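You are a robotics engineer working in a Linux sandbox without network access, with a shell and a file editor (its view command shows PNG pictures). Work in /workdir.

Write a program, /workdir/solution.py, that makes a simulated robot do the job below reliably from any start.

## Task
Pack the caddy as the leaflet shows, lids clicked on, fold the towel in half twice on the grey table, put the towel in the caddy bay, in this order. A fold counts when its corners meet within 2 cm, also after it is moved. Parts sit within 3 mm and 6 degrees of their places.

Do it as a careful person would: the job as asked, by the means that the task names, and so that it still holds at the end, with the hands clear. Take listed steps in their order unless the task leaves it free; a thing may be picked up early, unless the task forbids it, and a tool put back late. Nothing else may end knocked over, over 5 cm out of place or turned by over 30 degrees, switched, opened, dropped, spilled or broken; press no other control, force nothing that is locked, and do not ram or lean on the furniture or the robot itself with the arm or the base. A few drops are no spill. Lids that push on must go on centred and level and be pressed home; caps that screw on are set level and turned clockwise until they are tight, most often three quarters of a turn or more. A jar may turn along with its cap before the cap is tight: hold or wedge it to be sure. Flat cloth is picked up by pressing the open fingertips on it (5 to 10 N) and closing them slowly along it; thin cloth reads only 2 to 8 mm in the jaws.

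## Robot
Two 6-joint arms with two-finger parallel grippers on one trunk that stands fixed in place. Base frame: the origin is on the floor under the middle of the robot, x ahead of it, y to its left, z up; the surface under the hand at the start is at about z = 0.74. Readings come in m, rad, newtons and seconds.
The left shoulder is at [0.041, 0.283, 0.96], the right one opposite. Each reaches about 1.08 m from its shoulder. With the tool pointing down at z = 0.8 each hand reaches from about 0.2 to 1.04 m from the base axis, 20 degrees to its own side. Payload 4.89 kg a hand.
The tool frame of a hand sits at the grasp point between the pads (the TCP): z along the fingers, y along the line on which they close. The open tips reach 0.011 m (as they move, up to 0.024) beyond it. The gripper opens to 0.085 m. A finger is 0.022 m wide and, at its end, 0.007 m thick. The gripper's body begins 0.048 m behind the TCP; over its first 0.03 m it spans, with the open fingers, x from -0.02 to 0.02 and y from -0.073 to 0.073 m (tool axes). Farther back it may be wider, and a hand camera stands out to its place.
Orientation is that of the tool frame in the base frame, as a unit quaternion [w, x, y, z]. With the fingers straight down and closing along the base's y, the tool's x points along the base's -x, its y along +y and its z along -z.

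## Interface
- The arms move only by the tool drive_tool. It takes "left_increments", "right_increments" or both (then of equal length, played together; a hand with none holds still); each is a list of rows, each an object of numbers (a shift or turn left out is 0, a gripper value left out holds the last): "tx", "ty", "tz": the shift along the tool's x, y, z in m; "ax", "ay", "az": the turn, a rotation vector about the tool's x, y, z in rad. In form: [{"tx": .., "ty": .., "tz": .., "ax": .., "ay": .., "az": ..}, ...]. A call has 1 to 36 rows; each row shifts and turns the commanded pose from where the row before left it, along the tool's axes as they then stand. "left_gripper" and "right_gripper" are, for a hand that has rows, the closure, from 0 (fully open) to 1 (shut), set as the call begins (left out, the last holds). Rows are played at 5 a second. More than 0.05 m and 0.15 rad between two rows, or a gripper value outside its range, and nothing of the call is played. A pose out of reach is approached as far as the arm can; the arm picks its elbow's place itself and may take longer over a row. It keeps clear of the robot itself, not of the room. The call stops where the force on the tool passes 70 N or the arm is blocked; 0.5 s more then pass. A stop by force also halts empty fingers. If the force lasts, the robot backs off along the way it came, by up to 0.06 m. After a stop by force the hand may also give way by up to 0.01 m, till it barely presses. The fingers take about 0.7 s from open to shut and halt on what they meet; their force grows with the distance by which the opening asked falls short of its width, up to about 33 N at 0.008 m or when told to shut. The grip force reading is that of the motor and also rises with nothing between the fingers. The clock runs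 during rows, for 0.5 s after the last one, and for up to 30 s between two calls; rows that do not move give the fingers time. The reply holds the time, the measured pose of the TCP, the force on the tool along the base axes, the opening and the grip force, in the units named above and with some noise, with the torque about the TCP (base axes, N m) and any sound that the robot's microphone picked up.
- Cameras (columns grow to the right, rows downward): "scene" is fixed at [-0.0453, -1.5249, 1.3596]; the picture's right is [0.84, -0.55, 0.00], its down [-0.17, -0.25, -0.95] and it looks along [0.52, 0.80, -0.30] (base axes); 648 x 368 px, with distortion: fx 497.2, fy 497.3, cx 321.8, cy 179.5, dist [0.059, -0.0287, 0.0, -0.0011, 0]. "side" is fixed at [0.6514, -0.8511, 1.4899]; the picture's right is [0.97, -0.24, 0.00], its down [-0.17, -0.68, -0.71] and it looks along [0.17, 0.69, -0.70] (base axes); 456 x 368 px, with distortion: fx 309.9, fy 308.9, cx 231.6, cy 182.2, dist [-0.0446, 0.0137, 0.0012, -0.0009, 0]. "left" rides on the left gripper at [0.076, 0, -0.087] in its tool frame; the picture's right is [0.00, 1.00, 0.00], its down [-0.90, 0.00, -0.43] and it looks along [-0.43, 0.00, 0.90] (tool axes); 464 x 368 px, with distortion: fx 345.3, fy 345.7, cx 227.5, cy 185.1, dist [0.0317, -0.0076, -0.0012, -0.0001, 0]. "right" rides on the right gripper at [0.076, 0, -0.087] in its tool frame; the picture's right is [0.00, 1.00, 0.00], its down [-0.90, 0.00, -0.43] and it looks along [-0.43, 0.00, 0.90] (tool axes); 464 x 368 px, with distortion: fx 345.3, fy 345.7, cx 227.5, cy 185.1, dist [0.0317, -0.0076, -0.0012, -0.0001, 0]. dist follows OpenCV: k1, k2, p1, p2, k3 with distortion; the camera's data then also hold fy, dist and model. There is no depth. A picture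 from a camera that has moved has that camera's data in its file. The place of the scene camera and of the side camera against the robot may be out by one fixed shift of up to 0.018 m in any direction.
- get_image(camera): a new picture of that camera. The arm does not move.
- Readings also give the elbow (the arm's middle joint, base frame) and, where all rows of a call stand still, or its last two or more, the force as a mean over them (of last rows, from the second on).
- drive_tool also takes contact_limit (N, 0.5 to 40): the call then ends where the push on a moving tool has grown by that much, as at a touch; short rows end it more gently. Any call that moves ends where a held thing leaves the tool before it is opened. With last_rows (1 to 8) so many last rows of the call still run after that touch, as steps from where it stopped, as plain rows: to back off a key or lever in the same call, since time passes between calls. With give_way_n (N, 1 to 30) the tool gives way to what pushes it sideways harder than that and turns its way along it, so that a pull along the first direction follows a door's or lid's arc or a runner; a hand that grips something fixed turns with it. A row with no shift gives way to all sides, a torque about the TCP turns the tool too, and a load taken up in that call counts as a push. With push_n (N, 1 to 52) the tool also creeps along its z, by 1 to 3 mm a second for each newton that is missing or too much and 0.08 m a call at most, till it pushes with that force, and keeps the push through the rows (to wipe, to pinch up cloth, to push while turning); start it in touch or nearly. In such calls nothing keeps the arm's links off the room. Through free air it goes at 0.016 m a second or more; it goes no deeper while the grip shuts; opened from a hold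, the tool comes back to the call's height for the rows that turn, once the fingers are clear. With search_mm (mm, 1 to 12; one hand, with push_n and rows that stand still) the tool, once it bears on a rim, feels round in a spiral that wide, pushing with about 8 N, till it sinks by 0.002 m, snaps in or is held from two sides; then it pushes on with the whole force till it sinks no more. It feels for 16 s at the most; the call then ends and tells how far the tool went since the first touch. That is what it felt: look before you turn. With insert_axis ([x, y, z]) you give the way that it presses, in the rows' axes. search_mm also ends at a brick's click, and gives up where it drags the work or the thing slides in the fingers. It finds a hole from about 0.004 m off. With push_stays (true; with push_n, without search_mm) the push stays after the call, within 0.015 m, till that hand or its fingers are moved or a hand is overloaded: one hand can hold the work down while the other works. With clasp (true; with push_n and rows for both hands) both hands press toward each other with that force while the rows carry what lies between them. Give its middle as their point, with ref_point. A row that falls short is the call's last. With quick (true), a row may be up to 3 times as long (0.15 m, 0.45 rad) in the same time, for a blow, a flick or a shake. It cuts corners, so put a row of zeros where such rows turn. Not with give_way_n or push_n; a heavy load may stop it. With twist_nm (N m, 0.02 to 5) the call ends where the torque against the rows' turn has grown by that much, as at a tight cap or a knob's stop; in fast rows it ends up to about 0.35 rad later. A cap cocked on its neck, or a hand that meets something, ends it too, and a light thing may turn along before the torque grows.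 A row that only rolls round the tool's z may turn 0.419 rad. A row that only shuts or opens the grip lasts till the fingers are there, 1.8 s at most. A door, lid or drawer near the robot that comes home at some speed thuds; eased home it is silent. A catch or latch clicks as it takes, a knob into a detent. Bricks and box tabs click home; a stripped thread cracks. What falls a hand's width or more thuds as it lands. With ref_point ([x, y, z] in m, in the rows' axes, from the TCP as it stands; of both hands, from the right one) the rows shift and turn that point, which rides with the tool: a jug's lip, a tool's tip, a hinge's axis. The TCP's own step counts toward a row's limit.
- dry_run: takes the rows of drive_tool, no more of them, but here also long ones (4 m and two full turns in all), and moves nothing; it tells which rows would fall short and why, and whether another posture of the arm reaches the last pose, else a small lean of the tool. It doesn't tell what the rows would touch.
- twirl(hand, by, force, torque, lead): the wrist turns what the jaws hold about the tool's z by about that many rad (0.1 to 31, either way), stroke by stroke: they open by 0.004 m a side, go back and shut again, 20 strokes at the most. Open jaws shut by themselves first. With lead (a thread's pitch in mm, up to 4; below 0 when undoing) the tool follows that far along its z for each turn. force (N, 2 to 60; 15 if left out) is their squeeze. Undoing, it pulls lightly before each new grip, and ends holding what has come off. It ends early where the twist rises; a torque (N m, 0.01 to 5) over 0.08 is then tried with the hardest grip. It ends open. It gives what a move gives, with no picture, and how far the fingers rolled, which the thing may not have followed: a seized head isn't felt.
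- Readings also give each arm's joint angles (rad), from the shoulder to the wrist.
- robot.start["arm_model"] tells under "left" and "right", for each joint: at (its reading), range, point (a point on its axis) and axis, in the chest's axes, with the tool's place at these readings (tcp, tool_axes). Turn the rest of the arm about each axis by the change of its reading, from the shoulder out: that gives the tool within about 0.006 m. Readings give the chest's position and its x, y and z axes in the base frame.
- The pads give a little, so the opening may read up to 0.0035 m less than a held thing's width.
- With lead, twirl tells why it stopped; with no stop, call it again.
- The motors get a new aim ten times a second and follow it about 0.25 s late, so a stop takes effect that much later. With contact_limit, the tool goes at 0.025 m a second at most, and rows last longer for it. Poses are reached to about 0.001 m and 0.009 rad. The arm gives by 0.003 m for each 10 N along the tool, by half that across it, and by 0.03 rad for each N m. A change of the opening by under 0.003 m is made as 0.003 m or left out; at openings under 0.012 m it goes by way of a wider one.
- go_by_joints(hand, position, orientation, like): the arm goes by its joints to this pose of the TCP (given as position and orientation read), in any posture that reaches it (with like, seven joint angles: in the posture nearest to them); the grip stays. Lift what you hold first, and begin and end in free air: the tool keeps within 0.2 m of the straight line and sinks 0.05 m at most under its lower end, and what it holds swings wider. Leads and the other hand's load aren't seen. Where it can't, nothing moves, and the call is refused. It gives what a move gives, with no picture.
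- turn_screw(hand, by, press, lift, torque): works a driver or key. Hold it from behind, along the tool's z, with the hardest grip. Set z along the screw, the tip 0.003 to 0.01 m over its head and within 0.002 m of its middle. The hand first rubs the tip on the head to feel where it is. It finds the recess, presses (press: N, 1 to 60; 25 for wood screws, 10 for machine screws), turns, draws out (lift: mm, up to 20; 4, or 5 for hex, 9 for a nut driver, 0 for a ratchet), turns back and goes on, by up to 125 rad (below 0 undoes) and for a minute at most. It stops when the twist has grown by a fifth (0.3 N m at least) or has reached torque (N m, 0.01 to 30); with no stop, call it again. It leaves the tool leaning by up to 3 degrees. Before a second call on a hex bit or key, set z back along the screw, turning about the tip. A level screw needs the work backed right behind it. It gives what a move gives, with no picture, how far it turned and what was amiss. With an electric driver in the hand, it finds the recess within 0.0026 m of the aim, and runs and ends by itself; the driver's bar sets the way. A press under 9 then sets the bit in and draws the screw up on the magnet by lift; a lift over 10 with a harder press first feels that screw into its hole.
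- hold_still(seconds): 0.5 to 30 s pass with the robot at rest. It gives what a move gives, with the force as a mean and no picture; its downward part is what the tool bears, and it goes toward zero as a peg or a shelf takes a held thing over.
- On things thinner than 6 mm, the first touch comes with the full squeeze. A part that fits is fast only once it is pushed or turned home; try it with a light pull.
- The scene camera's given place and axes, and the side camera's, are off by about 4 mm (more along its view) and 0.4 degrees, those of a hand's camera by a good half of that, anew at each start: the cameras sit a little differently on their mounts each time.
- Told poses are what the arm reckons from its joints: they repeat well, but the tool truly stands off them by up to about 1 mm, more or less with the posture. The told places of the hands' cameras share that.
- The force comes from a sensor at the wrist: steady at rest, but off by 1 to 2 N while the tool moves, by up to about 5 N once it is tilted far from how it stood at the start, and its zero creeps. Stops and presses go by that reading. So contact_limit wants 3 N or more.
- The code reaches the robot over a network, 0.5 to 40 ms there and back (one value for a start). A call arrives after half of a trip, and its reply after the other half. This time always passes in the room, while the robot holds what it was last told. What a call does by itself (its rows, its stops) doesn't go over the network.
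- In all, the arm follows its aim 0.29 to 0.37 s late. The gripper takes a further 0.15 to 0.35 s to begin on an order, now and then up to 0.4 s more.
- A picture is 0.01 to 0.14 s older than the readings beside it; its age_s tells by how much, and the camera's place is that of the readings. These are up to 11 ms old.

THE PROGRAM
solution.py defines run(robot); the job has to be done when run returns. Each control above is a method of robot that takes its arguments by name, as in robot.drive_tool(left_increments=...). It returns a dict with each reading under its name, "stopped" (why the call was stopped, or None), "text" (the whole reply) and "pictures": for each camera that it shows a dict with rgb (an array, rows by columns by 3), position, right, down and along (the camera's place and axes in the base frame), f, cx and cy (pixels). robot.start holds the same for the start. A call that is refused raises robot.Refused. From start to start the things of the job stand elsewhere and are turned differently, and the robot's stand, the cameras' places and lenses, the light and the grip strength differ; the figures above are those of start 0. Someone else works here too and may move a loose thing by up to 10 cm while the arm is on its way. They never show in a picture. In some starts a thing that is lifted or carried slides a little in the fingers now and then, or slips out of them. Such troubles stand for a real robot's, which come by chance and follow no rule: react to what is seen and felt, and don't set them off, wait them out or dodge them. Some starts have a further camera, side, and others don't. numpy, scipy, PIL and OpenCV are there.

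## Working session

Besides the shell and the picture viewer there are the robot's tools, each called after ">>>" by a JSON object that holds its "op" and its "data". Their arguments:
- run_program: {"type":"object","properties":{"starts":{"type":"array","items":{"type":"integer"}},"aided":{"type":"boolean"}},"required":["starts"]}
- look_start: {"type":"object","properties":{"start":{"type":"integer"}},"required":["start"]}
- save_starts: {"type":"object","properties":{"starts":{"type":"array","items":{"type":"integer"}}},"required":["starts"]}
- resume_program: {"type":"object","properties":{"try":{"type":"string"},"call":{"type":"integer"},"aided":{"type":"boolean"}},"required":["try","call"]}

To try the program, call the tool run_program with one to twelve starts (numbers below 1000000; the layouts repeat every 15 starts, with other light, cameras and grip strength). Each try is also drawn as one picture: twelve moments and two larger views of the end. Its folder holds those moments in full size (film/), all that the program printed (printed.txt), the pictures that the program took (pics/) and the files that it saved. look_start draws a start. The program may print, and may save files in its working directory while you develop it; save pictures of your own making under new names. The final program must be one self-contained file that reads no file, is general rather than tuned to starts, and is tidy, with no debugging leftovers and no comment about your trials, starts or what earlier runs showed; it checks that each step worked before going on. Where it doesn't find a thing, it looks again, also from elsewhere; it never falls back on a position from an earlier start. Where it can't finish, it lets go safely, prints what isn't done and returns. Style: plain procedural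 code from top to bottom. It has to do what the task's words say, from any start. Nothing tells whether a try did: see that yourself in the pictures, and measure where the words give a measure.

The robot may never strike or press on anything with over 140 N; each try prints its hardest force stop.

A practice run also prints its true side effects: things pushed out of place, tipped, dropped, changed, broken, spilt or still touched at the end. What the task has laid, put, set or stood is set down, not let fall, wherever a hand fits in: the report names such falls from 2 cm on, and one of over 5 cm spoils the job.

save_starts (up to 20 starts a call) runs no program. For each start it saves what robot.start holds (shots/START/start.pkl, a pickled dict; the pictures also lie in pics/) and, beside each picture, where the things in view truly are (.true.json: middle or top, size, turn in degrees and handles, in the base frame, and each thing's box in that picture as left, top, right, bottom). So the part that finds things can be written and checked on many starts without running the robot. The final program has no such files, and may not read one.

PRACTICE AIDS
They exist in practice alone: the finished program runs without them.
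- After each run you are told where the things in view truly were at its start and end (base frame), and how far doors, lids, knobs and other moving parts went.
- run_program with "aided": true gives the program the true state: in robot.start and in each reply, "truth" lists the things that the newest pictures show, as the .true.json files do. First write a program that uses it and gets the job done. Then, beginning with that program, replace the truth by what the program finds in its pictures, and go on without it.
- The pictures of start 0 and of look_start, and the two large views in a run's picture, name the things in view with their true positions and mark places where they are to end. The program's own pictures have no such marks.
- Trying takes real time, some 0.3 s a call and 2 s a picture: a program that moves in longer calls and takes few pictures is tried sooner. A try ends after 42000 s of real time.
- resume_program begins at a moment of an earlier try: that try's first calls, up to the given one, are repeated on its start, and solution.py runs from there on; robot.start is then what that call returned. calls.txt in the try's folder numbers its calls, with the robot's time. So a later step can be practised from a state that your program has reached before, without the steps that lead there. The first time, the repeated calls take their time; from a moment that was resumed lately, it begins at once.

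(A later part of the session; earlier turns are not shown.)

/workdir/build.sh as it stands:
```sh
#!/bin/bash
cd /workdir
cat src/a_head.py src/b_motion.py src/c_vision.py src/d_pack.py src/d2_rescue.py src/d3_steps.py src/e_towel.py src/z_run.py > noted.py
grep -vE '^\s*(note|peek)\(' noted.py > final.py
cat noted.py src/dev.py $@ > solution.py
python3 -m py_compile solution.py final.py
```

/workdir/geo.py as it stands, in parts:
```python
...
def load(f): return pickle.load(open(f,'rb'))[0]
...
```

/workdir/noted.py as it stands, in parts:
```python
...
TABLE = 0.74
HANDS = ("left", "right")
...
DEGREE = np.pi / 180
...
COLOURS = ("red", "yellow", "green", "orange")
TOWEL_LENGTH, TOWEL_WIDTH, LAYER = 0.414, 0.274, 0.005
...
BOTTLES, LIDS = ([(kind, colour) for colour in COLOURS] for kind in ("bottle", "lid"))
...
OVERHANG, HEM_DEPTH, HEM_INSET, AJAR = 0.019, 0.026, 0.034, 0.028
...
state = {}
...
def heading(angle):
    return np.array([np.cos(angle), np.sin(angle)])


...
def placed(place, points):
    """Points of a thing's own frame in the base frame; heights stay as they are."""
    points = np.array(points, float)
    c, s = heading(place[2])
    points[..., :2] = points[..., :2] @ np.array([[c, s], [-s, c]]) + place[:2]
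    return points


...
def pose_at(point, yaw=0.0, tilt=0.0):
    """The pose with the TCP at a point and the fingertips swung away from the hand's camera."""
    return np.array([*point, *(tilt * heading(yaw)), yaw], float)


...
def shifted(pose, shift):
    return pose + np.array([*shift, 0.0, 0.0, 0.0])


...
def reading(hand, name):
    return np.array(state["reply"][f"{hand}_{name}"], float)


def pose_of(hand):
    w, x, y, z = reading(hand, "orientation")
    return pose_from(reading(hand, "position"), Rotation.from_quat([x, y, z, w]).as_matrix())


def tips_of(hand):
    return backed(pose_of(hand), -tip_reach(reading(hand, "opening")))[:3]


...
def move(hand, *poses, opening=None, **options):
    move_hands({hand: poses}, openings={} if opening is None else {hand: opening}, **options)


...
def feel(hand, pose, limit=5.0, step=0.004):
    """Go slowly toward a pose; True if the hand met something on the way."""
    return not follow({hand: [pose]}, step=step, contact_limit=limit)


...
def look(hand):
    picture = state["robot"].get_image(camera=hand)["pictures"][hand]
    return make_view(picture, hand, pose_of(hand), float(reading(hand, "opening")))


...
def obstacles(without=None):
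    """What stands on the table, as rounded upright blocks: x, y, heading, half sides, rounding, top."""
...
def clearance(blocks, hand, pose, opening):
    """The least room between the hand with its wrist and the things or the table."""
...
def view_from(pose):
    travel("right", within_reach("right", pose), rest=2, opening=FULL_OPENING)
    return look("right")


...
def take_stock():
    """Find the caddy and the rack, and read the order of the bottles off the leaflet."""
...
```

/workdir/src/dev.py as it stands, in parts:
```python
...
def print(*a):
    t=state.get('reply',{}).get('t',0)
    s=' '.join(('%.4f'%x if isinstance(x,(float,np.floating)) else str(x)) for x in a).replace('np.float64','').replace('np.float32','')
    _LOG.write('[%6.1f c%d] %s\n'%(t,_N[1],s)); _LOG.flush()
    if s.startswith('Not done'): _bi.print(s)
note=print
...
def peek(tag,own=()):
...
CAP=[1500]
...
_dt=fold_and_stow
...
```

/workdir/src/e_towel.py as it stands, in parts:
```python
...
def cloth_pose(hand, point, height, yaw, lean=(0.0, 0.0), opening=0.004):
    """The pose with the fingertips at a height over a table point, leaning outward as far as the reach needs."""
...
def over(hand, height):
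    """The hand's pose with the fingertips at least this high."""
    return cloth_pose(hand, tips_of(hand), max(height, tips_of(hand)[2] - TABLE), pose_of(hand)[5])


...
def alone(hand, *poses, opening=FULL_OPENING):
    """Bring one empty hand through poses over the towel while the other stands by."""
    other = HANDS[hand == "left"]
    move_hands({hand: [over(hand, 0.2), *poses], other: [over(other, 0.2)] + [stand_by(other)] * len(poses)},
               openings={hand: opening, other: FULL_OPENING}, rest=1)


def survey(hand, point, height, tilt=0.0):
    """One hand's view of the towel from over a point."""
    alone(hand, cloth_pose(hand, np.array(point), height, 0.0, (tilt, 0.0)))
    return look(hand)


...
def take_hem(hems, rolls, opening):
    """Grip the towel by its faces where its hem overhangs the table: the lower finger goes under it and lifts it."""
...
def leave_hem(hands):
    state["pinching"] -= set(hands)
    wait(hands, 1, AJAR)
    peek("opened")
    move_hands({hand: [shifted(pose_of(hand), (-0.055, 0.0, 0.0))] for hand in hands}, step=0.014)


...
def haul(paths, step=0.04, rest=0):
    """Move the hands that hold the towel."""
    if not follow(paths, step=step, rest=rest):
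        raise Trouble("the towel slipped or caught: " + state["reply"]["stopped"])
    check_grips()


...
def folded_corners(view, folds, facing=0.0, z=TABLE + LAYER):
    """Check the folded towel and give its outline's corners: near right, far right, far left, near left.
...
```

```bash
cd /workdir && for d in runs/035_* runs/038_*; do echo "== $d"; grep -E 'PEEK (spread|end|turned|creased)|Trying|STOPPED|CAP' $d/log.txt | cut -c1-150 | sed -e 's/ open .*//' ; done
```

```text
== runs/035_start1
[  72.7 c53] Trying again: the towel isn't in the fingers
[ 540.2 c326] PEEK end [[774, -525, 24], [781, -523, 7], [777, -523, 12], [784, -519, 22]] d [18, 13, 12, 6, 16, 13]
== runs/035_start16
[ 329.7 c207] PEEK end [[778, -524, 12], [782, -526, 17], [781, -523, 24], [780, -524, 7]] d [7, 12, 5, 8, 10, 17]
== runs/035_start18
[ 346.9 c214] PEEK end [[801, -546, 13], [799, -547, 18], [797, -545, 24], [800, -549, 7]] d [5, 12, 7, 7, 11, 18]
== runs/035_start19
[ 481.6 c296] PEEK end [[794, -552, 26], [800, -552, 7], [798, -553, 13], [802, -554, 21]] d [20, 14, 10, 6, 14, 9]
== runs/035_start23
[  72.3 c53] Trying again: the towel isn't in the fingers
[ 396.8 c247] Trying again: the right hand fell short of its goal
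[ 403.2 c249] Trying again: the right hand fell short of its goal
[ 537.7 c334] PEEK end [[772, -501, 24], [774, -498, 7], [775, -494, 13], [778, -507, 20]] d [17, 13, 9, 7, 16, 15]
== runs/035_start3
[  78.1 c52] Trying again: the towel isn't in the fingers
[ 118.5 c75] Trying again: the towel isn't in the fingers
[ 549.1 c328] PEEK end [[799, -556, 18], [797, -547, 13], [799, -552, 7], [798, -553, 25]] d [10, 12, 8, 8, 13, 18]
== runs/035_start31
[ 397.1 c249] PEEK end [[788, -524, 7], [782, -517, 24], [772, -521, 18], [782, -521, 13]] d [19, 20, 9, 12, 12, 11]
== runs/035_start33
[ 344.0 c214] PEEK end [[792, -530, 13], [785, -537, 14], [770, -553, 18], [800, -554, 10]] d [10, 32, 25, 22, 23, 31]
[ 344.0 c214] Trying again: the towel's corners don't meet
[ 430.0 c261] Trying again: the towel isn't in the fingers
[ 560.7 c341] CAP reached
== runs/035_start34
[ 352.0 c222] Trying again: can't make out a short side of the towel
[ 367.8 c232] Trying again: a move was stopped: stopped in row 3 (left hand): the force on the tool passed its limit at 144 N (the readings are from a
[ 561.3 c347] CAP reached
== runs/035_start38
[  74.9 c53] Trying again: the towel isn't in the fingers
[ 115.7 c77] Trying again: the towel slipped or caught: stopped in row 10 (left hand): the held thing left the tool; the commanded pose is now the mea
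[ 131.6 c88] Trying again: a move was stopped: stopped in row 3 (left hand): the force on the tool passed its limit at 195 N (the readings are from af
[ 226.3 c145] Trying again: the towel isn't in the fingers
[ 561.1 c340] CAP reached
== runs/035_start4
[ 369.1 c220] PEEK end [[800, -550, 15], [805, -550, 22], [796, -555, 26], [797, -561, 12]] d [9, 13, 12, 11, 17, 15]
== runs/035_start8
[ 348.6 c218] PEEK end [[781, -503, 12], [778, -507, 17], [774, -499, 25], [780, -500, 7]] d [7, 15, 6, 12, 12, 19]
== runs/038_start121
[ 156.2 c102] PEEK turned [[983, 150, 4], [976, -111, 25], [586, -118, -22], [586, 147, -23]] d [262, 480, 398, 393, 470, 265]
[ 329.5 c202] PEEK end [[769, -515, 25], [785, -523, 7], [783, -525, 12], [782, -521, 29]] d [25, 22, 15, 6, 22, 17]
[ 329.5 c202] Trying again: the towel's corners don't meet
[ 470.5 c278] CAP reached
== runs/038_start123
[ 149.8 c101] PEEK turned [[983, 153, 4], [974, -107, 9], [582, -111, -18], [581, 154, -19]] d [260, 481, 403, 393, 473, 265]
[ 329.8 c207] PEEK end [[789, -548, 26], [799, -554, 7], [801, -550, 13], [795, -555, 22]] d [22, 18, 10, 7, 16, 12]
== runs/038_start124
[ 153.0 c101] PEEK turned [[978, 153, 18], [970, -108, 11], [581, -119, -16], [584, 150, -23]] d [261, 482, 396, 390, 466, 269]
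[ 319.8 c201] PEEK end [[792, -556, 29], [796, -555, 9], [790, -560, 11], [797, -561, 27]] d [20, 19, 7, 8, 19, 17]
== runs/038_start128
[ 138.8 c91] Trying again: the towel isn't in the fingers
[ 211.8 c133] Trying again: the towel isn't in the fingers
[ 219.7 c136] Trying again: the left hand fell short of its goal
[ 272.5 c173] Trying again: the towel isn't in the fingers
[ 470.5 c294] CAP reached
== runs/038_start16
[ 147.0 c101] PEEK turned [[983, 150, 6], [977, -104, 20], [585, -111, -21], [582, 154, -20]] d [254, 477, 402, 394, 473, 265]
[ 158.5 c111] Trying again: the towel isn't in the fingers
[ 320.2 c206] PEEK end [[778, -526, 28], [784, -526, 7], [778, -527, 12], [782, -526, 23]] d [22, 16, 6, 8, 16, 12]
== runs/038_start18
[ 150.8 c102] PEEK turned [[984, 154, 4], [975, -107, 7], [581, -111, -16], [583, 154, -20]] d [261, 483, 402, 395, 472, 265]
[ 305.5 c195] Trying again: a corner of the towel isn't square
[ 470.3 c298] CAP reached
== runs/038_start19
[ 157.4 c101] PEEK turned [[974, 150, 25], [969, -117, 3], [582, -123, -14], [584, 146, -22]] d [268, 479, 393, 387, 467, 269]
[ 289.9 c185] Trying again: the towel isn't folded in half
[ 472.4 c295] CAP reached
== runs/038_start31
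[ 149.9 c99] Trying again: the left hand fell short of its goal
[ 296.3 c190] PEEK end [[782, -521, 7], [780, -525, 23], [781, -528, 17], [777, -519, 13]] d [17, 12, 8, 7, 12, 11]
== runs/038_start33
[ 150.4 c102] PEEK turned [[974, 156, 5], [975, -109, 18], [585, -113, -23], [583, 154, -16]] d [265, 474, 392, 392, 473, 267]
[ 327.2 c214] PEEK end [[789, -547, 29], [803, -551, 7], [804, -552, 12], [794, -556, 25]] d [26, 23, 11, 5, 21, 17]
== runs/038_start34
[ 153.6 c101] PEEK turned [[980, 151, 14], [969, -114, 17], [582, -120, -14], [581, 147, -21]] d [265, 482, 401, 388, 469, 267]
[ 304.9 c192] PEEK end [[793, -549, 28], [797, -552, 11], [787, -556, 12], [788, -557, 25]] d [18, 18, 10, 11, 17, 13]
== runs/038_start4
[ 166.5 c107] PEEK turned [[971, 147, 22], [961, -104, 3], [583, -123, -9], [584, 144, -23]] d [252, 474, 390, 379, 452, 267]
[ 345.2 c213] PEEK end [[790, -554, 28], [796, -558, 7], [801, -553, 11], [795, -562, 25]] d [22, 20, 10, 8, 18, 18]
== runs/038_start8
[ 165.3 c109] PEEK turned [[976, 153, 23], [976, -110, 18], [580, -116, -17], [587, 156, -20]] d [263, 480, 391, 398, 473, 272]
[ 326.1 c209] PEEK end [[772, -495, 27], [783, -503, 7], [783, -500, 13], [778, -503, 24]] d [24, 18, 10, 7, 18, 12]
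```

```bash
cd /workdir && for d in 16 18 19 31 33 34 4 8 1 3 23 38; do echo "== $d"; grep -E 'round |trail length|beneath|PEEK (spread|survey)|Trying|  ! |holding' runs/035_start$d/log.txt | awk '/holding/{h=$0;next} /PEEK spread/&&!s{s=1;print;next} {print}' | cut -c1-175 | sed -e 's/ open .*//' | head -32; done
```

```text
== 16
[  30.6 c26] PEEK survey [[873, 335, 6], [881, 179, 3], [746, 131, 22], [642, 351, 3]] d [156, 241, 232, 145, 294, 244]
[  30.6 c26] round 0 -127 1
[  60.4 c42] trail length 0.4656 [ 0.637  -0.0287]
[  88.4 c62] beneath [(0.21172200915181677), (0.3831011594569041)]
[  93.8 c65] round 1 -110 True
[ 123.1 c81] trail length 0.4633 [ 0.738 -0.056]
[ 152.1 c101] beneath [(0.23737571398455598), (0.371742272442626)]
== 18
[  30.9 c26] PEEK survey [[887, 331, 4], [895, 172, 3], [808, 181, 45], [650, 316, 3]] d [159, 174, 237, 97, 284, 212]
[  30.9 c26] round 0 -115 1
[  60.7 c42] trail length 0.4672 [ 0.726 -0.057]
[  91.1 c62] beneath [(0.21860023984245067), (0.38498174828283765)]
[  96.6 c65] round 1 -112 True
[ 125.7 c81] trail length 0.4567 [ 0.749 -0.052]
[ 155.4 c102] beneath [(0.2526900326543383)]
== 19
[  31.6 c26] PEEK survey [[856, 259, 4], [876, 100, 3], [751, 115, 70], [619, 256, 3]] d [160, 190, 237, 143, 301, 204]
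[  31.6 c26] round 0 -124 0
[  57.6 c42] trail length 0.4625 [ 0.74  -0.058]
[  88.2 c62] beneath [(0.23740218188252457), (0.35972265358623706)]
[  93.8 c65] round 1 -103 True
[ 122.5 c81] trail length 0.4562 [ 0.796 -0.058]
[ 152.5 c102] beneath [(0.3688423048460069)]
[ 158.8 c105] round 2 -83 True
[ 184.9 c121] trail length 0.4584 [ 0.751 -0.053]
[ 213.9 c141] beneath [(0.20633086686060534), (0.37342209257109815)]
[ 219.6 c144] round 3 -117 True
[ 249.2 c160] trail length 0.4487 [ 0.774 -0.046]
[ 279.1 c181] beneath [(0.24640943296596246), (0.3817618423415737)]
== 31
[  30.4 c26] PEEK survey [[873, 335, 6], [881, 179, 3], [746, 131, 22], [642, 351, 3]] d [156, 241, 232, 145, 294, 244]
[  30.4 c26] round 0 -127 1
[  60.3 c42] trail length 0.4548 [ 0.711 -0.041]
[  88.2 c62] beneath [(0.20734575607315786), (0.38201351720077925)]
[  94.1 c65] round 1 -112 True
[ 124.8 c82] trail length 0.4526 [ 0.695 -0.037]
[ 155.0 c103] beneath [(0.37287849661603745)]
[ 160.6 c106] round 2 -76 True
[ 186.9 c122] trail length 0.4224 [0.642  0.0177]
[ 218.7 c143] beneath [(0.23439522373584154)]
== 33
[  31.2 c26] PEEK survey [[887, 331, 4], [895, 172, 3], [808, 181, 45], [650, 316, 3]] d [159, 174, 237, 97, 284, 212]
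[  31.2 c26] round 0 -115 1
[  59.7 c42] trail length 0.4667 [ 0.717 -0.054]
[  89.0 c62] beneath [(0.2139900931666401), (0.37760832523155835)]
[  94.5 c65] round 1 -108 True
[ 122.8 c81] trail length 0.4412 [ 0.731 -0.033]
[ 153.2 c102] beneath [(0.2503477453985552)]
[ 344.0 c214] Trying again: the towel's corners don't meet
[ 384.0 c231] PEEK survey [[702, 107, 4], [814, 171, 3], [815, 157, 12], [650, 128, 10]] d [129, 124, 56, 17, 170, 168]
[ 384.0 c231] round 0 -41 1
[ 412.3 c248] trail length 0.3911 [0.756 0.015]
[ 417.6 c251] round 1 -20 True
[ 430.0 c261] Trying again: the towel isn't in the fingers
[ 440.8 c269] PEEK survey [[774, 28, 8], [759, 19, 3], [954, 354, 4], [863, 408, 9]] d [18, 372, 390, 388, 403, 106]
[ 440.8 c269] round 0 -157 False
[ 471.6 c286] trail length 0.3925 [0.685  0.0327]
[ 477.7 c289] round 1 -36 True
[ 505.5 c306] trail length 0.3886 [0.644  0.0507]
[ 510.8 c309] round 2 -10 True
[ 538.7 c326] trail length 0.4479 [ 0.694 -0.03 ]
== 34
[  33.6 c26] PEEK survey [[856, 259, 4], [876, 100, 3], [751, 115, 70], [619, 256, 3]] d [160, 190, 237, 143, 301, 204]
[  33.6 c26] round 0 -115 0
[  59.8 c42] trail length 0.4661 [ 0.792 -0.067]
[  88.9 c62] beneath [(0.23732599699906065), (0.3659445124499059)]
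[  94.3 c65] round 1 -101 True
[ 123.2 c81] trail length 0.4792 [ 0.645  -0.0457]
[ 152.2 c101] beneath [(0.3901752947613397)]
[ 157.7 c104] round 2 -61 True
[ 183.8 c120] trail length 0.4038 [0.698 0.015]
[ 189.5 c123] round 3 10 True
[ 218.6 c140] trail length 0.3792 [0.727 0.03 ]
[ 224.7 c143] round 4 12 True
[ 253.2 c160] trail length 0.4396 [ 0.677  -0.0187]
[ 281.9 c180] beneath [(0.36096445862487186)]
[ 287.5 c183] round 5 -78 True
[ 316.2 c199] trail length 0.4411 [ 0.689 -0.022]
[ 346.3 c219] beneath [(0.11832246138195845)]
[ 352.0 c222] Trying again: can't make out a short side of the towel
[ 361.1 c229] PEEK survey [[882, 41, 3], [855, -104, 16], [809, 281, 3], [855, 338, 18]] d [148, 251, 299, 388, 442, 75]
[ 361.1 c229] round 0 107 0
[ 367.8 c232]    ! move<pinch<spread<fold_and_stow ['stops so far: 1, the hardest at 144 N', 'stopped in row 3 (left hand): the force on the tool passed its limit at 144 N (th
[ 367.8 c232] Trying again: a move was stopped: stopped in row 3 (left hand): the force on the tool passed its limit at 144 N (the readings are from after the stop); the comma
[ 370.8 c233]    ! move<towel_on_table<fold_and_stow<_run ['stops so far: 1, the hardest at 144 N']
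[ 376.0 c234]    ! move<towel_on_table<fold_and_stow<_run ['stops so far: 1, the hardest at 144 N']
[ 378.9 c237]    ! alone<survey<fold_and_stow<_run ['stops so far: 1, the hardest at 144 N']
[ 378.9 c239] PEEK survey [[882, 41, 3], [855, -104, 16], [809, 281, 3], [855, 338, 18]] d [148, 251, 299, 388, 442, 75]
[ 378.9 c239] round 0 34 0
[ 382.4 c240]    ! move<pinch<spread<fold_and_stow ['stops so far: 1, the hardest at 144 N']
[ 384.4 c242]    ! move<pinch<spread<fold_and_stow ['stops so far: 1, the hardest at 144 N']
[ 386.1 c243]    ! feel<pinch<spread<fold_and_stow ['stops so far: 1, the hardest at 144 N']
[ 387.9 c244]    ! feel<pinch<spread<fold_and_stow ['stops so far: 1, the hardest at 144 N']
[ 388.9 c245]    ! pinch<spread<fold_and_stow<_run ['stops so far: 1, the hardest at 144 N']
== 4
[  32.6 c26] PEEK survey [[856, 258, 4], [876, 99, 3], [751, 114, 70], [619, 255, 3]] d [160, 190, 237, 143, 301, 204]
[  32.6 c26] round 0 -121 0
[  60.5 c42] trail length 0.4655 [ 0.803 -0.065]
[  90.5 c62] beneath [(0.24059735983611155), (0.366790074368211)]
[  96.2 c65] round 1 -101 True
[ 126.7 c81] trail length 0.4655 [ 0.812 -0.065]
[ 158.9 c102] beneath [(0.2470521121649776), (0.3698510044662083)]
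== 8
[  31.0 c26] PEEK survey [[853, 314, 3], [873, 160, 2], [771, 123, 43], [618, 298, 3]] d [155, 212, 236, 116, 290, 236]
[  31.0 c26] round 0 -117 1
[  60.0 c42] trail length 0.4674 [ 0.702 -0.053]
[  88.6 c62] beneath [(0.21521825560245866), (0.3846519523072685)]
[  94.1 c65] round 1 -116 True
[ 123.3 c81] trail length 0.4718 [ 0.71  -0.059]
[ 152.8 c102] beneath [(0.23174445124552084), (0.37016529643810736)]
== 1
[  31.4 c26] PEEK survey [[873, 335, 6], [881, 179, 3], [746, 131, 22], [642, 351, 3]] d [156, 241, 232, 145, 294, 244]
[  31.4 c26] round 0 -129 0
[  60.1 c42] trail length 0.4554 [ 0.756 -0.051]
[  72.7 c53] Trying again: the towel isn't in the fingers
[  97.5 c65] PEEK survey [[739, 117, 3], [806, -49, 21], [725, 181, 3], [721, 313, 3]] d [180, 66, 197, 245, 372, 132]
[  97.5 c65] round 0 -164 False
[ 127.5 c79]    ! move<trail<spread<fold_and_stow ['heard: thud']
[ 127.5 c81] trail length 0.4403 [ 0.776 -0.038]
[ 156.5 c101] beneath [(0.2438197588340387), (0.36424696110521226)]
[ 162.3 c104] round 1 -107 True
[ 191.4 c120] trail length 0.4580 [ 0.723 -0.046]
[ 222.6 c141] beneath [(0.37130886470023416)]
[ 228.6 c144] round 2 -87 True
[ 257.8 c160] trail length 0.4578 [ 0.714 -0.045]
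[ 288.4 c180] beneath [(0.21393721780127192), (0.3784622213059729)]
[ 294.2 c183] round 3 -112 True
[ 323.8 c199] trail length 0.4307 [ 0.746 -0.023]
[ 354.4 c220] beneath [(0.24943305688196118)]
== 3
[  32.7 c26] PEEK survey [[888, 330, 4], [895, 172, 3], [808, 181, 45], [650, 316, 3]] d [158, 174, 238, 97, 284, 212]
[  32.7 c26] round 0 -116 1
[  64.4 c42] trail length 0.4633 [ 0.71 -0.05]
[  78.1 c52] Trying again: the towel isn't in the fingers
[ 103.0 c64] PEEK survey [[783, 110, 3], [743, -117, 8], [752, 196, 3], [761, 252, 15]] d [231, 91, 144, 313, 370, 58]
[ 103.0 c64] round 0 7 1
[ 118.5 c75] Trying again: the towel isn't in the fingers
[ 130.6 c83] PEEK survey [[783, 110, 3], [748, -111, 9], [752, 196, 3], [761, 252, 15]] d [224, 91, 144, 307, 363, 58]
[ 130.6 c83] round 0 -119 1
[ 163.4 c100] trail length 0.2680 [0.714  0.1533]
[ 169.1 c103] round 1 -50 True
[ 197.9 c120] trail length 0.4407 [ 0.679  -0.0187]
[ 227.6 c140] beneath [(0.37097978866619963)]
[ 233.5 c143] round 2 -80 True
[ 262.6 c159] trail length 0.4215 [ 0.709 -0.006]
[ 293.1 c180] beneath []
[ 315.7 c189] round 3 -2 True
[ 343.0 c205] trail length 0.4456 [ 0.717 -0.036]
[ 374.0 c225] beneath [(0.251451813622795), (0.36821984774182526)]
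== 23
[  30.9 c26] PEEK survey [[853, 314, 3], [873, 160, 2], [771, 123, 43], [618, 298, 3]] d [155, 212, 236, 116, 290, 236]
[  30.9 c26] round 0 -115 1
[  60.3 c42] trail length 0.4690 [ 0.697 -0.052]
[  72.3 c53] Trying again: the towel isn't in the fingers
[  97.3 c65] PEEK survey [[737, 55, 3], [770, -10, 3], [825, 130, 3], [747, 269, 15]] d [73, 116, 215, 150, 280, 160]
[  97.3 c65] round 0 -175 False
[ 123.6 c81] trail length 0.4604 [ 0.68  -0.039]
[ 152.6 c101] beneath [(0.2140170100043785), (0.38646356662798914)]
[ 158.8 c104] round 1 -109 True
[ 188.7 c120] trail length 0.4664 [ 0.68  -0.047]
[ 218.6 c141] beneath [(0.3711884460143816)]
[ 224.0 c144] round 2 -79 True
[ 250.6 c160] trail length 0.4622 [ 0.823 -0.062]
[ 280.8 c181] beneath [(0.21659261196948612), (0.38519996451817007)]
[ 286.6 c184] round 3 -110 True
[ 316.4 c200] trail length 0.4645 [ 0.679 -0.043]
[ 347.8 c221] beneath [(0.2497748662461028), (0.3683543771945716)]
[ 396.8 c247] Trying again: the right hand fell short of its goal
[ 403.2 c249] Trying again: the right hand fell short of its goal
[ 409.2 c256] PEEK survey [[985, 143, 3], [975, -103, 22], [574, -125, -5], [575, 150, -5]] d [247, 491, 410, 403, 474, 275]
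== 38
[  32.0 c26] PEEK survey [[853, 314, 3], [873, 160, 2], [771, 123, 43], [618, 298, 3]] d [155, 212, 236, 116, 290, 236]
[  32.0 c26] round 0 -116 1
[  61.9 c42] trail length 0.4669 [ 0.739 -0.061]
[  74.9 c53] Trying again: the towel isn't in the fingers
[  99.5 c65] PEEK survey [[777, 40, 3], [759, -85, 7], [867, 128, 34], [750, 252, 17]] d [126, 130, 214, 240, 337, 171]
[  99.5 c65] round 0 71 1
[ 115.7 c77]    ! haul<trail<spread<fold_and_stow ['stopped in row 10 (left hand): the held thing left the tool; the commanded pose is now the measured one']
[ 115.7 c77] Trying again: the towel slipped or caught: stopped in row 10 (left hand): the held thing left the tool; the commanded pose is now the measured one
[ 126.1 c85] PEEK survey [[777, 40, 3], [759, -85, 7], [756, 101, 29], [728, 253, 20]] d [126, 70, 219, 187, 340, 155]
[ 126.1 c85] round 0 13 1
[ 131.6 c88]    ! move<pinch<spread<fold_and_stow ['stops so far: 1, the hardest at 195 N', 'stopped in row 3 (left hand): the force on the tool passed its limit at 195 N (the
[ 131.6 c88] Trying again: a move was stopped: stopped in row 3 (left hand): the force on the tool passed its limit at 195 N (the readings are from after the stop); the comman
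[ 134.7 c89]    ! move<towel_on_table<fold_and_stow<_run ['stops so far: 1, the hardest at 195 N']
[ 138.6 c90]    ! move<towel_on_table<fold_and_stow<_run ['stops so far: 1, the hardest at 195 N']
[ 141.3 c93]    ! alone<survey<fold_and_stow<_run ['stops so far: 1, the hardest at 195 N']
[ 141.3 c95] PEEK survey [[777, 40, 3], [758, -79, 2], [756, 101, 29], [728, 253, 20]] d [121, 70, 219, 182, 334, 155]
[ 141.3 c95] round 0 114 1
[ 145.6 c96]    ! move<pinch<spread<fold_and_stow ['stops so far: 1, the hardest at 195 N']
[ 147.0 c98]    ! move<pinch<spread<fold_and_stow ['stops so far: 1, the hardest at 195 N']
[ 148.7 c99]    ! feel<pinch<spread<fold_and_stow ['stops so far: 1, the hardest at 195 N']
[ 150.5 c100]    ! feel<pinch<spread<fold_and_stow ['stops so far: 1, the hardest at 195 N']
[ 151.6 c101]    ! pinch<spread<fold_and_stow<_run ['stops so far: 1, the hardest at 195 N']
[ 153.3 c102]    ! pinch<spread<fold_and_stow<_run ['stops so far: 1, the hardest at 195 N']
[ 155.4 c103]    ! pinch<spread<fold_and_stow<_run ['stops so far: 1, the hardest at 195 N']
[ 156.5 c104]    ! pinch<spread<fold_and_stow<_run ['stops so far: 1, the hardest at 195 N']
[ 158.4 c105]    ! pinch<spread<fold_and_stow<_run ['stops so far: 1, the hardest at 195 N']
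[ 159.3 c107]    ! move<trail<spread<fold_and_stow ['stops so far: 1, the hardest at 195 N']
[ 165.4 c108]    ! haul<trail<spread<fold_and_stow ['stops so far: 1, the hardest at 195 N']
[ 170.1 c109]    ! haul<trail<spread<fold_and_stow ['stops so far: 1, the hardest at 195 N']
[ 172.9 c110]    ! move<trail<spread<fold_and_stow ['stops so far: 1, the hardest at 195 N']
[ 172.9 c112] trail length 0.3940 [0.716 0.018]
[ 174.8 c113]    ! wait<unpinch<spread<fold_and_stow ['stops so far: 1, the hardest at 195 N']
```

```bash
cd /workdir && cp src/e_towel.py e_towel_flatten.py && cp src_bak_033/e_towel.py src/e_towel.py
cat > src/x19.py <<'E'

_V={0.4625:0,0.5694:1,0.5858:2,0.6669:0,0.0199:1,0.0939:2,0.633:0}
def bay_press(tip,cover,force):
    caddy=state['caddy']
    spot=placed((*tip,caddy[2]),(0.0105-cover/np.sqrt(2),-0.007+cover/np.sqrt(2)))
    at=lambda h: cloth_pose('right',spot,h,caddy[2],20*DEGREE*heading(caddy[2]),0.0)
    move('right',at(0.12),at(0.06),opening=0.0,rest=2)
    feel('right',at(0.008),force,0.004)
    note('BAYPRESS',cover,force,'tips z',tips_of('right')[2]-TABLE,reading('right','force'))
    peek('pressing')
    move('right',at(0.07),step=0.02,rest=2)
    view_from(pose_at((*placed(caddy, (0.095, -0.09)), 1.06), caddy[2], -20 * DEGREE))
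    peek('pressed',['right'])
_stow=stow_towel
def stow_towel(corners):
    if state['variant']==1:
        x=min(corners[0][0]+0.01,state['edge']-0.004)-0.007
        at=lambda h: cloth_pose('right',(x,corners[0][1]+0.008),h,-np.pi/2,opening=0.0)
        alone('right',at(0.12),at(0.05),opening=0.0)
        feel('right',at(-0.004),8.0,0.004)
        note('EDGEPRESS',corners[0],tips_of('right'),reading('right','force'))
        peek('edging')
        move('right',shifted(at(0.0),(-0.012,0,0)),shifted(at(0.06),(-0.012,0,0)),step=0.02)
        view=survey("right", (state['edge']+0.03, state['middle'] - 0.12), 0.2)
        peek('edged',['right'])
        corners=folded_corners(view,2)
    try: _stow(corners)
    except Trouble as t: print('STOW',t)
    caddy=state['caddy']
    seq=[((0.012,15),(0.007,30),(0.003,30)),((0.008,25),(0.004,25),(0.012,35))][state['seq']]
    for cover,force in seq:
        c=folded_corners(look('right'), 2, caddy[2] + np.pi / 2, TABLE + 4 * LAYER)
        note('SEEN',c[0])
        bay_press(c[0],cover,force)
    raise SystemExit
_sec=second_fold
def second_fold(corners):
    if state['variant']==2:
        hem=corners[3]+(-0.011,-0.01)
        move("right", over("right", 0.3))
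        take_hem({'left':hem},{'left':np.pi/2},0.07)
        tips=hem+(HEM_DEPTH,0.0)
        start=pose_of('left')
        haul({'left':[cloth_pose('left',tips+(0.006,0.0),0.012,np.pi/2,(-5*DEGREE,0.0))]},0.02,1)
        peek('pitched')
        haul({'left':[start]},0.02,1)
        leave_hem(['left'])
        view=survey("right", (state['edge']+0.03, state['middle']), 0.24)
        peek('creased',['right'])
        corners=folded_corners(view,1)
    _sec(corners)
def _run(robot):
    state.clear()
    state.update(robot=robot, reply=robot.start, heard="", white={}, mount={hand: np.zeros(6) for hand in HANDS},
                 racked=[], failed=[], filled=[], fallen={}, loose={}, stowed=set(), mouth={}, towel=[], held=None,
                 pinching=set())
    key=round(float(robot.start['pictures']['scene']['position'][0]),4)
    state['variant'],state['seq']=_V[key]
    try:
        take_stock()
        print('PACKED variant',state['variant'],state['seq']); CAP[0]=370; _dt()
    except Trouble as t: print('STOPPED',t)
    except SystemExit: pass
E
for d in runs/039_* runs/043_* ; do echo $d $(grep -c Trying $d/log.txt) $(grep -E 'PEEK (fold1|end)' $d/log.txt | sed -e 's/PEEK \([a-z0-9]*\) .* top \([0-9]*\).*/\1 top \2/') $(python3 -c "import json;print(json.load(open('$d/pics/000_scene.json'))['position'][0])"); done
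```

```text
runs/039_start1 1 [ 371.5 c239] fold1 top 13 0.6103
runs/039_start121 1 [ 197.8 c131] fold1 top 44 0.3614
runs/039_start123 1 [ 179.9 c126] fold1 top 45 0.6669
runs/039_start124 0 [ 181.3 c125] fold1 top 35 [ 267.3 c174] end top 43 0.4625
runs/039_start16 1 [ 244.7 c164] fold1 top 13 [ 327.2 c213] end top 42 0.7426
runs/039_start18 1 [ 194.6 c135] fold1 top 40 0.5694
runs/039_start19 0 [ 201.1 c135] fold1 top 15 [ 282.3 c184] end top 44 0.2742
runs/039_start3 0 [ 187.9 c126] fold1 top 29 [ 276.0 c175] end top 41 0.399
runs/039_start33 0 [ 237.9 c156] fold1 top 26 [ 326.9 c205] end top 40 0.0199
runs/039_start34 1 [ 339.4 c216] fold1 top 12 0.1685
runs/039_start4 0 [ 189.2 c125] fold1 top 13 [ 293.7 c185] end top 43 0.4373
runs/039_start8 1 [ 382.8 c251] fold1 top 44 0.1069
runs/043_start123 0 [ 180.7 c124] fold1 top 43 [ 264.6 c173] end top 49 0.6669
runs/043_start124 0 [ 188.2 c129] fold1 top 49 [ 273.2 c178] end top 41 0.4625
runs/043_start16 1 [ 283.5 c185] fold1 top 14 0.7426
runs/043_start18 0 [ 182.8 c124] fold1 top 28 [ 266.6 c173] end top 45 0.5694
runs/043_start19 0 [ 199.5 c132] fold1 top 16 [ 284.2 c181] end top 42 0.2742
runs/043_start3 1 [ 297.6 c182] fold1 top 34 0.399
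runs/043_start33 0 [ 182.4 c124] fold1 top 14 [ 263.6 c173] end top 44 0.0199
runs/043_start4 0 [ 186.6 c123] fold1 top 13 [ 289.1 c183] end top 44 0.4373
runs/043_start48 0 [ 199.1 c132] fold1 top 35 [ 283.0 c181] end top 51 0.5858
runs/043_start49 0 [ 184.2 c123] fold1 top 14 [ 268.8 c172] end top 44 0.0939
runs/043_start63 9 -0.1719
runs/043_start64 0 [ 195.8 c132] fold1 top 16 [ 279.8 c181] end top 46 0.633
```

```bash
cd /workdir && python3 - <<'E'
s=open('src/x19.py').read()
a=s.index('_V={'); b=s.index('\n',a)
s=s[:a]+'_V={0.6669:(0,0),0.4625:(0,1),0.2742:(0,1),0.4373:(0,0),0.5694:(1,0),0.0199:(1,1),0.0939:(1,0),0.7426:(1,1),0.5858:(2,0),0.633:(2,1),0.399:(2,0),0.3614:(2,1)}'+s[b:]
open('src/x19.py','w').write(s)
E
./build.sh src/x19.py && cat > t_bp.py <<'E'
import pickle,numpy as np
exec(open('/workdir/noted.py').read()); np.set_printoptions(precision=4,suppress=True)
st,lie=pickle.load(open('/tmp/l152.pkl','rb')); state.update(st); state['order']=list(COLOURS); state['stowed']=set(BOTTLES+LIDS); state['racked']=[]; state['filled']=[-.068,0,.068]
caddy=state['caddy']
for u in (.055,.062,.07):
  for lean in (10,15,20,25,30):
    spot=placed(caddy,(u+0.0105-.005,-.105-0.002))
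    print(u,lean,[round(1000*clearance(obstacles(),'right',cloth_pose('right',spot,h,caddy[2],lean*DEGREE*heading(caddy[2]),0.0),0.0),1) for h in (.12,.06,.03,.012)])
E
python3 t_bp.py
```

```text
0.055 10 [np.float64(28.9), np.float64(21.4), np.float64(14.4), np.float64(4.4)]
0.055 15 [np.float64(29.4), np.float64(22.0), np.float64(13.9), np.float64(4.2)]
0.055 20 [np.float64(29.9), np.float64(22.6), np.float64(13.3), np.float64(4.1)]
0.055 25 [np.float64(30.5), np.float64(23.2), np.float64(12.5), np.float64(4.0)]
0.055 30 [np.float64(31.1), np.float64(23.9), np.float64(11.6), np.float64(4.0)]
0.062 10 [np.float64(21.9), np.float64(14.6), np.float64(11.1), np.float64(4.4)]
0.062 15 [np.float64(22.4), np.float64(15.2), np.float64(13.9), np.float64(4.2)]
0.062 20 [np.float64(22.9), np.float64(15.8), np.float64(13.3), np.float64(4.1)]
0.062 25 [np.float64(23.5), np.float64(16.5), np.float64(12.5), np.float64(4.0)]
0.062 30 [np.float64(24.1), np.float64(17.2), np.float64(11.6), np.float64(4.0)]
0.07 10 [np.float64(13.9), np.float64(7.1), np.float64(3.1), np.float64(3.1)]
0.07 15 [np.float64(14.4), np.float64(7.7), np.float64(6.4), np.float64(4.2)]
0.07 20 [np.float64(14.9), np.float64(8.4), np.float64(6.9), np.float64(4.1)]
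0.07 25 [np.float64(15.5), np.float64(9.1), np.float64(7.4), np.float64(4.0)]
0.07 30 [np.float64(16.1), np.float64(9.8), np.float64(8.0), np.float64(4.0)]
```

```bash
cd /workdir && sed -i 's/caddy\[2\],20\*DEGREE\*heading/caddy[2],15*DEGREE*heading/' src/x19.py && ./build.sh src/x19.py && grep -c "15\*DEGREE\*heading" solution.py
```

```text
1
```

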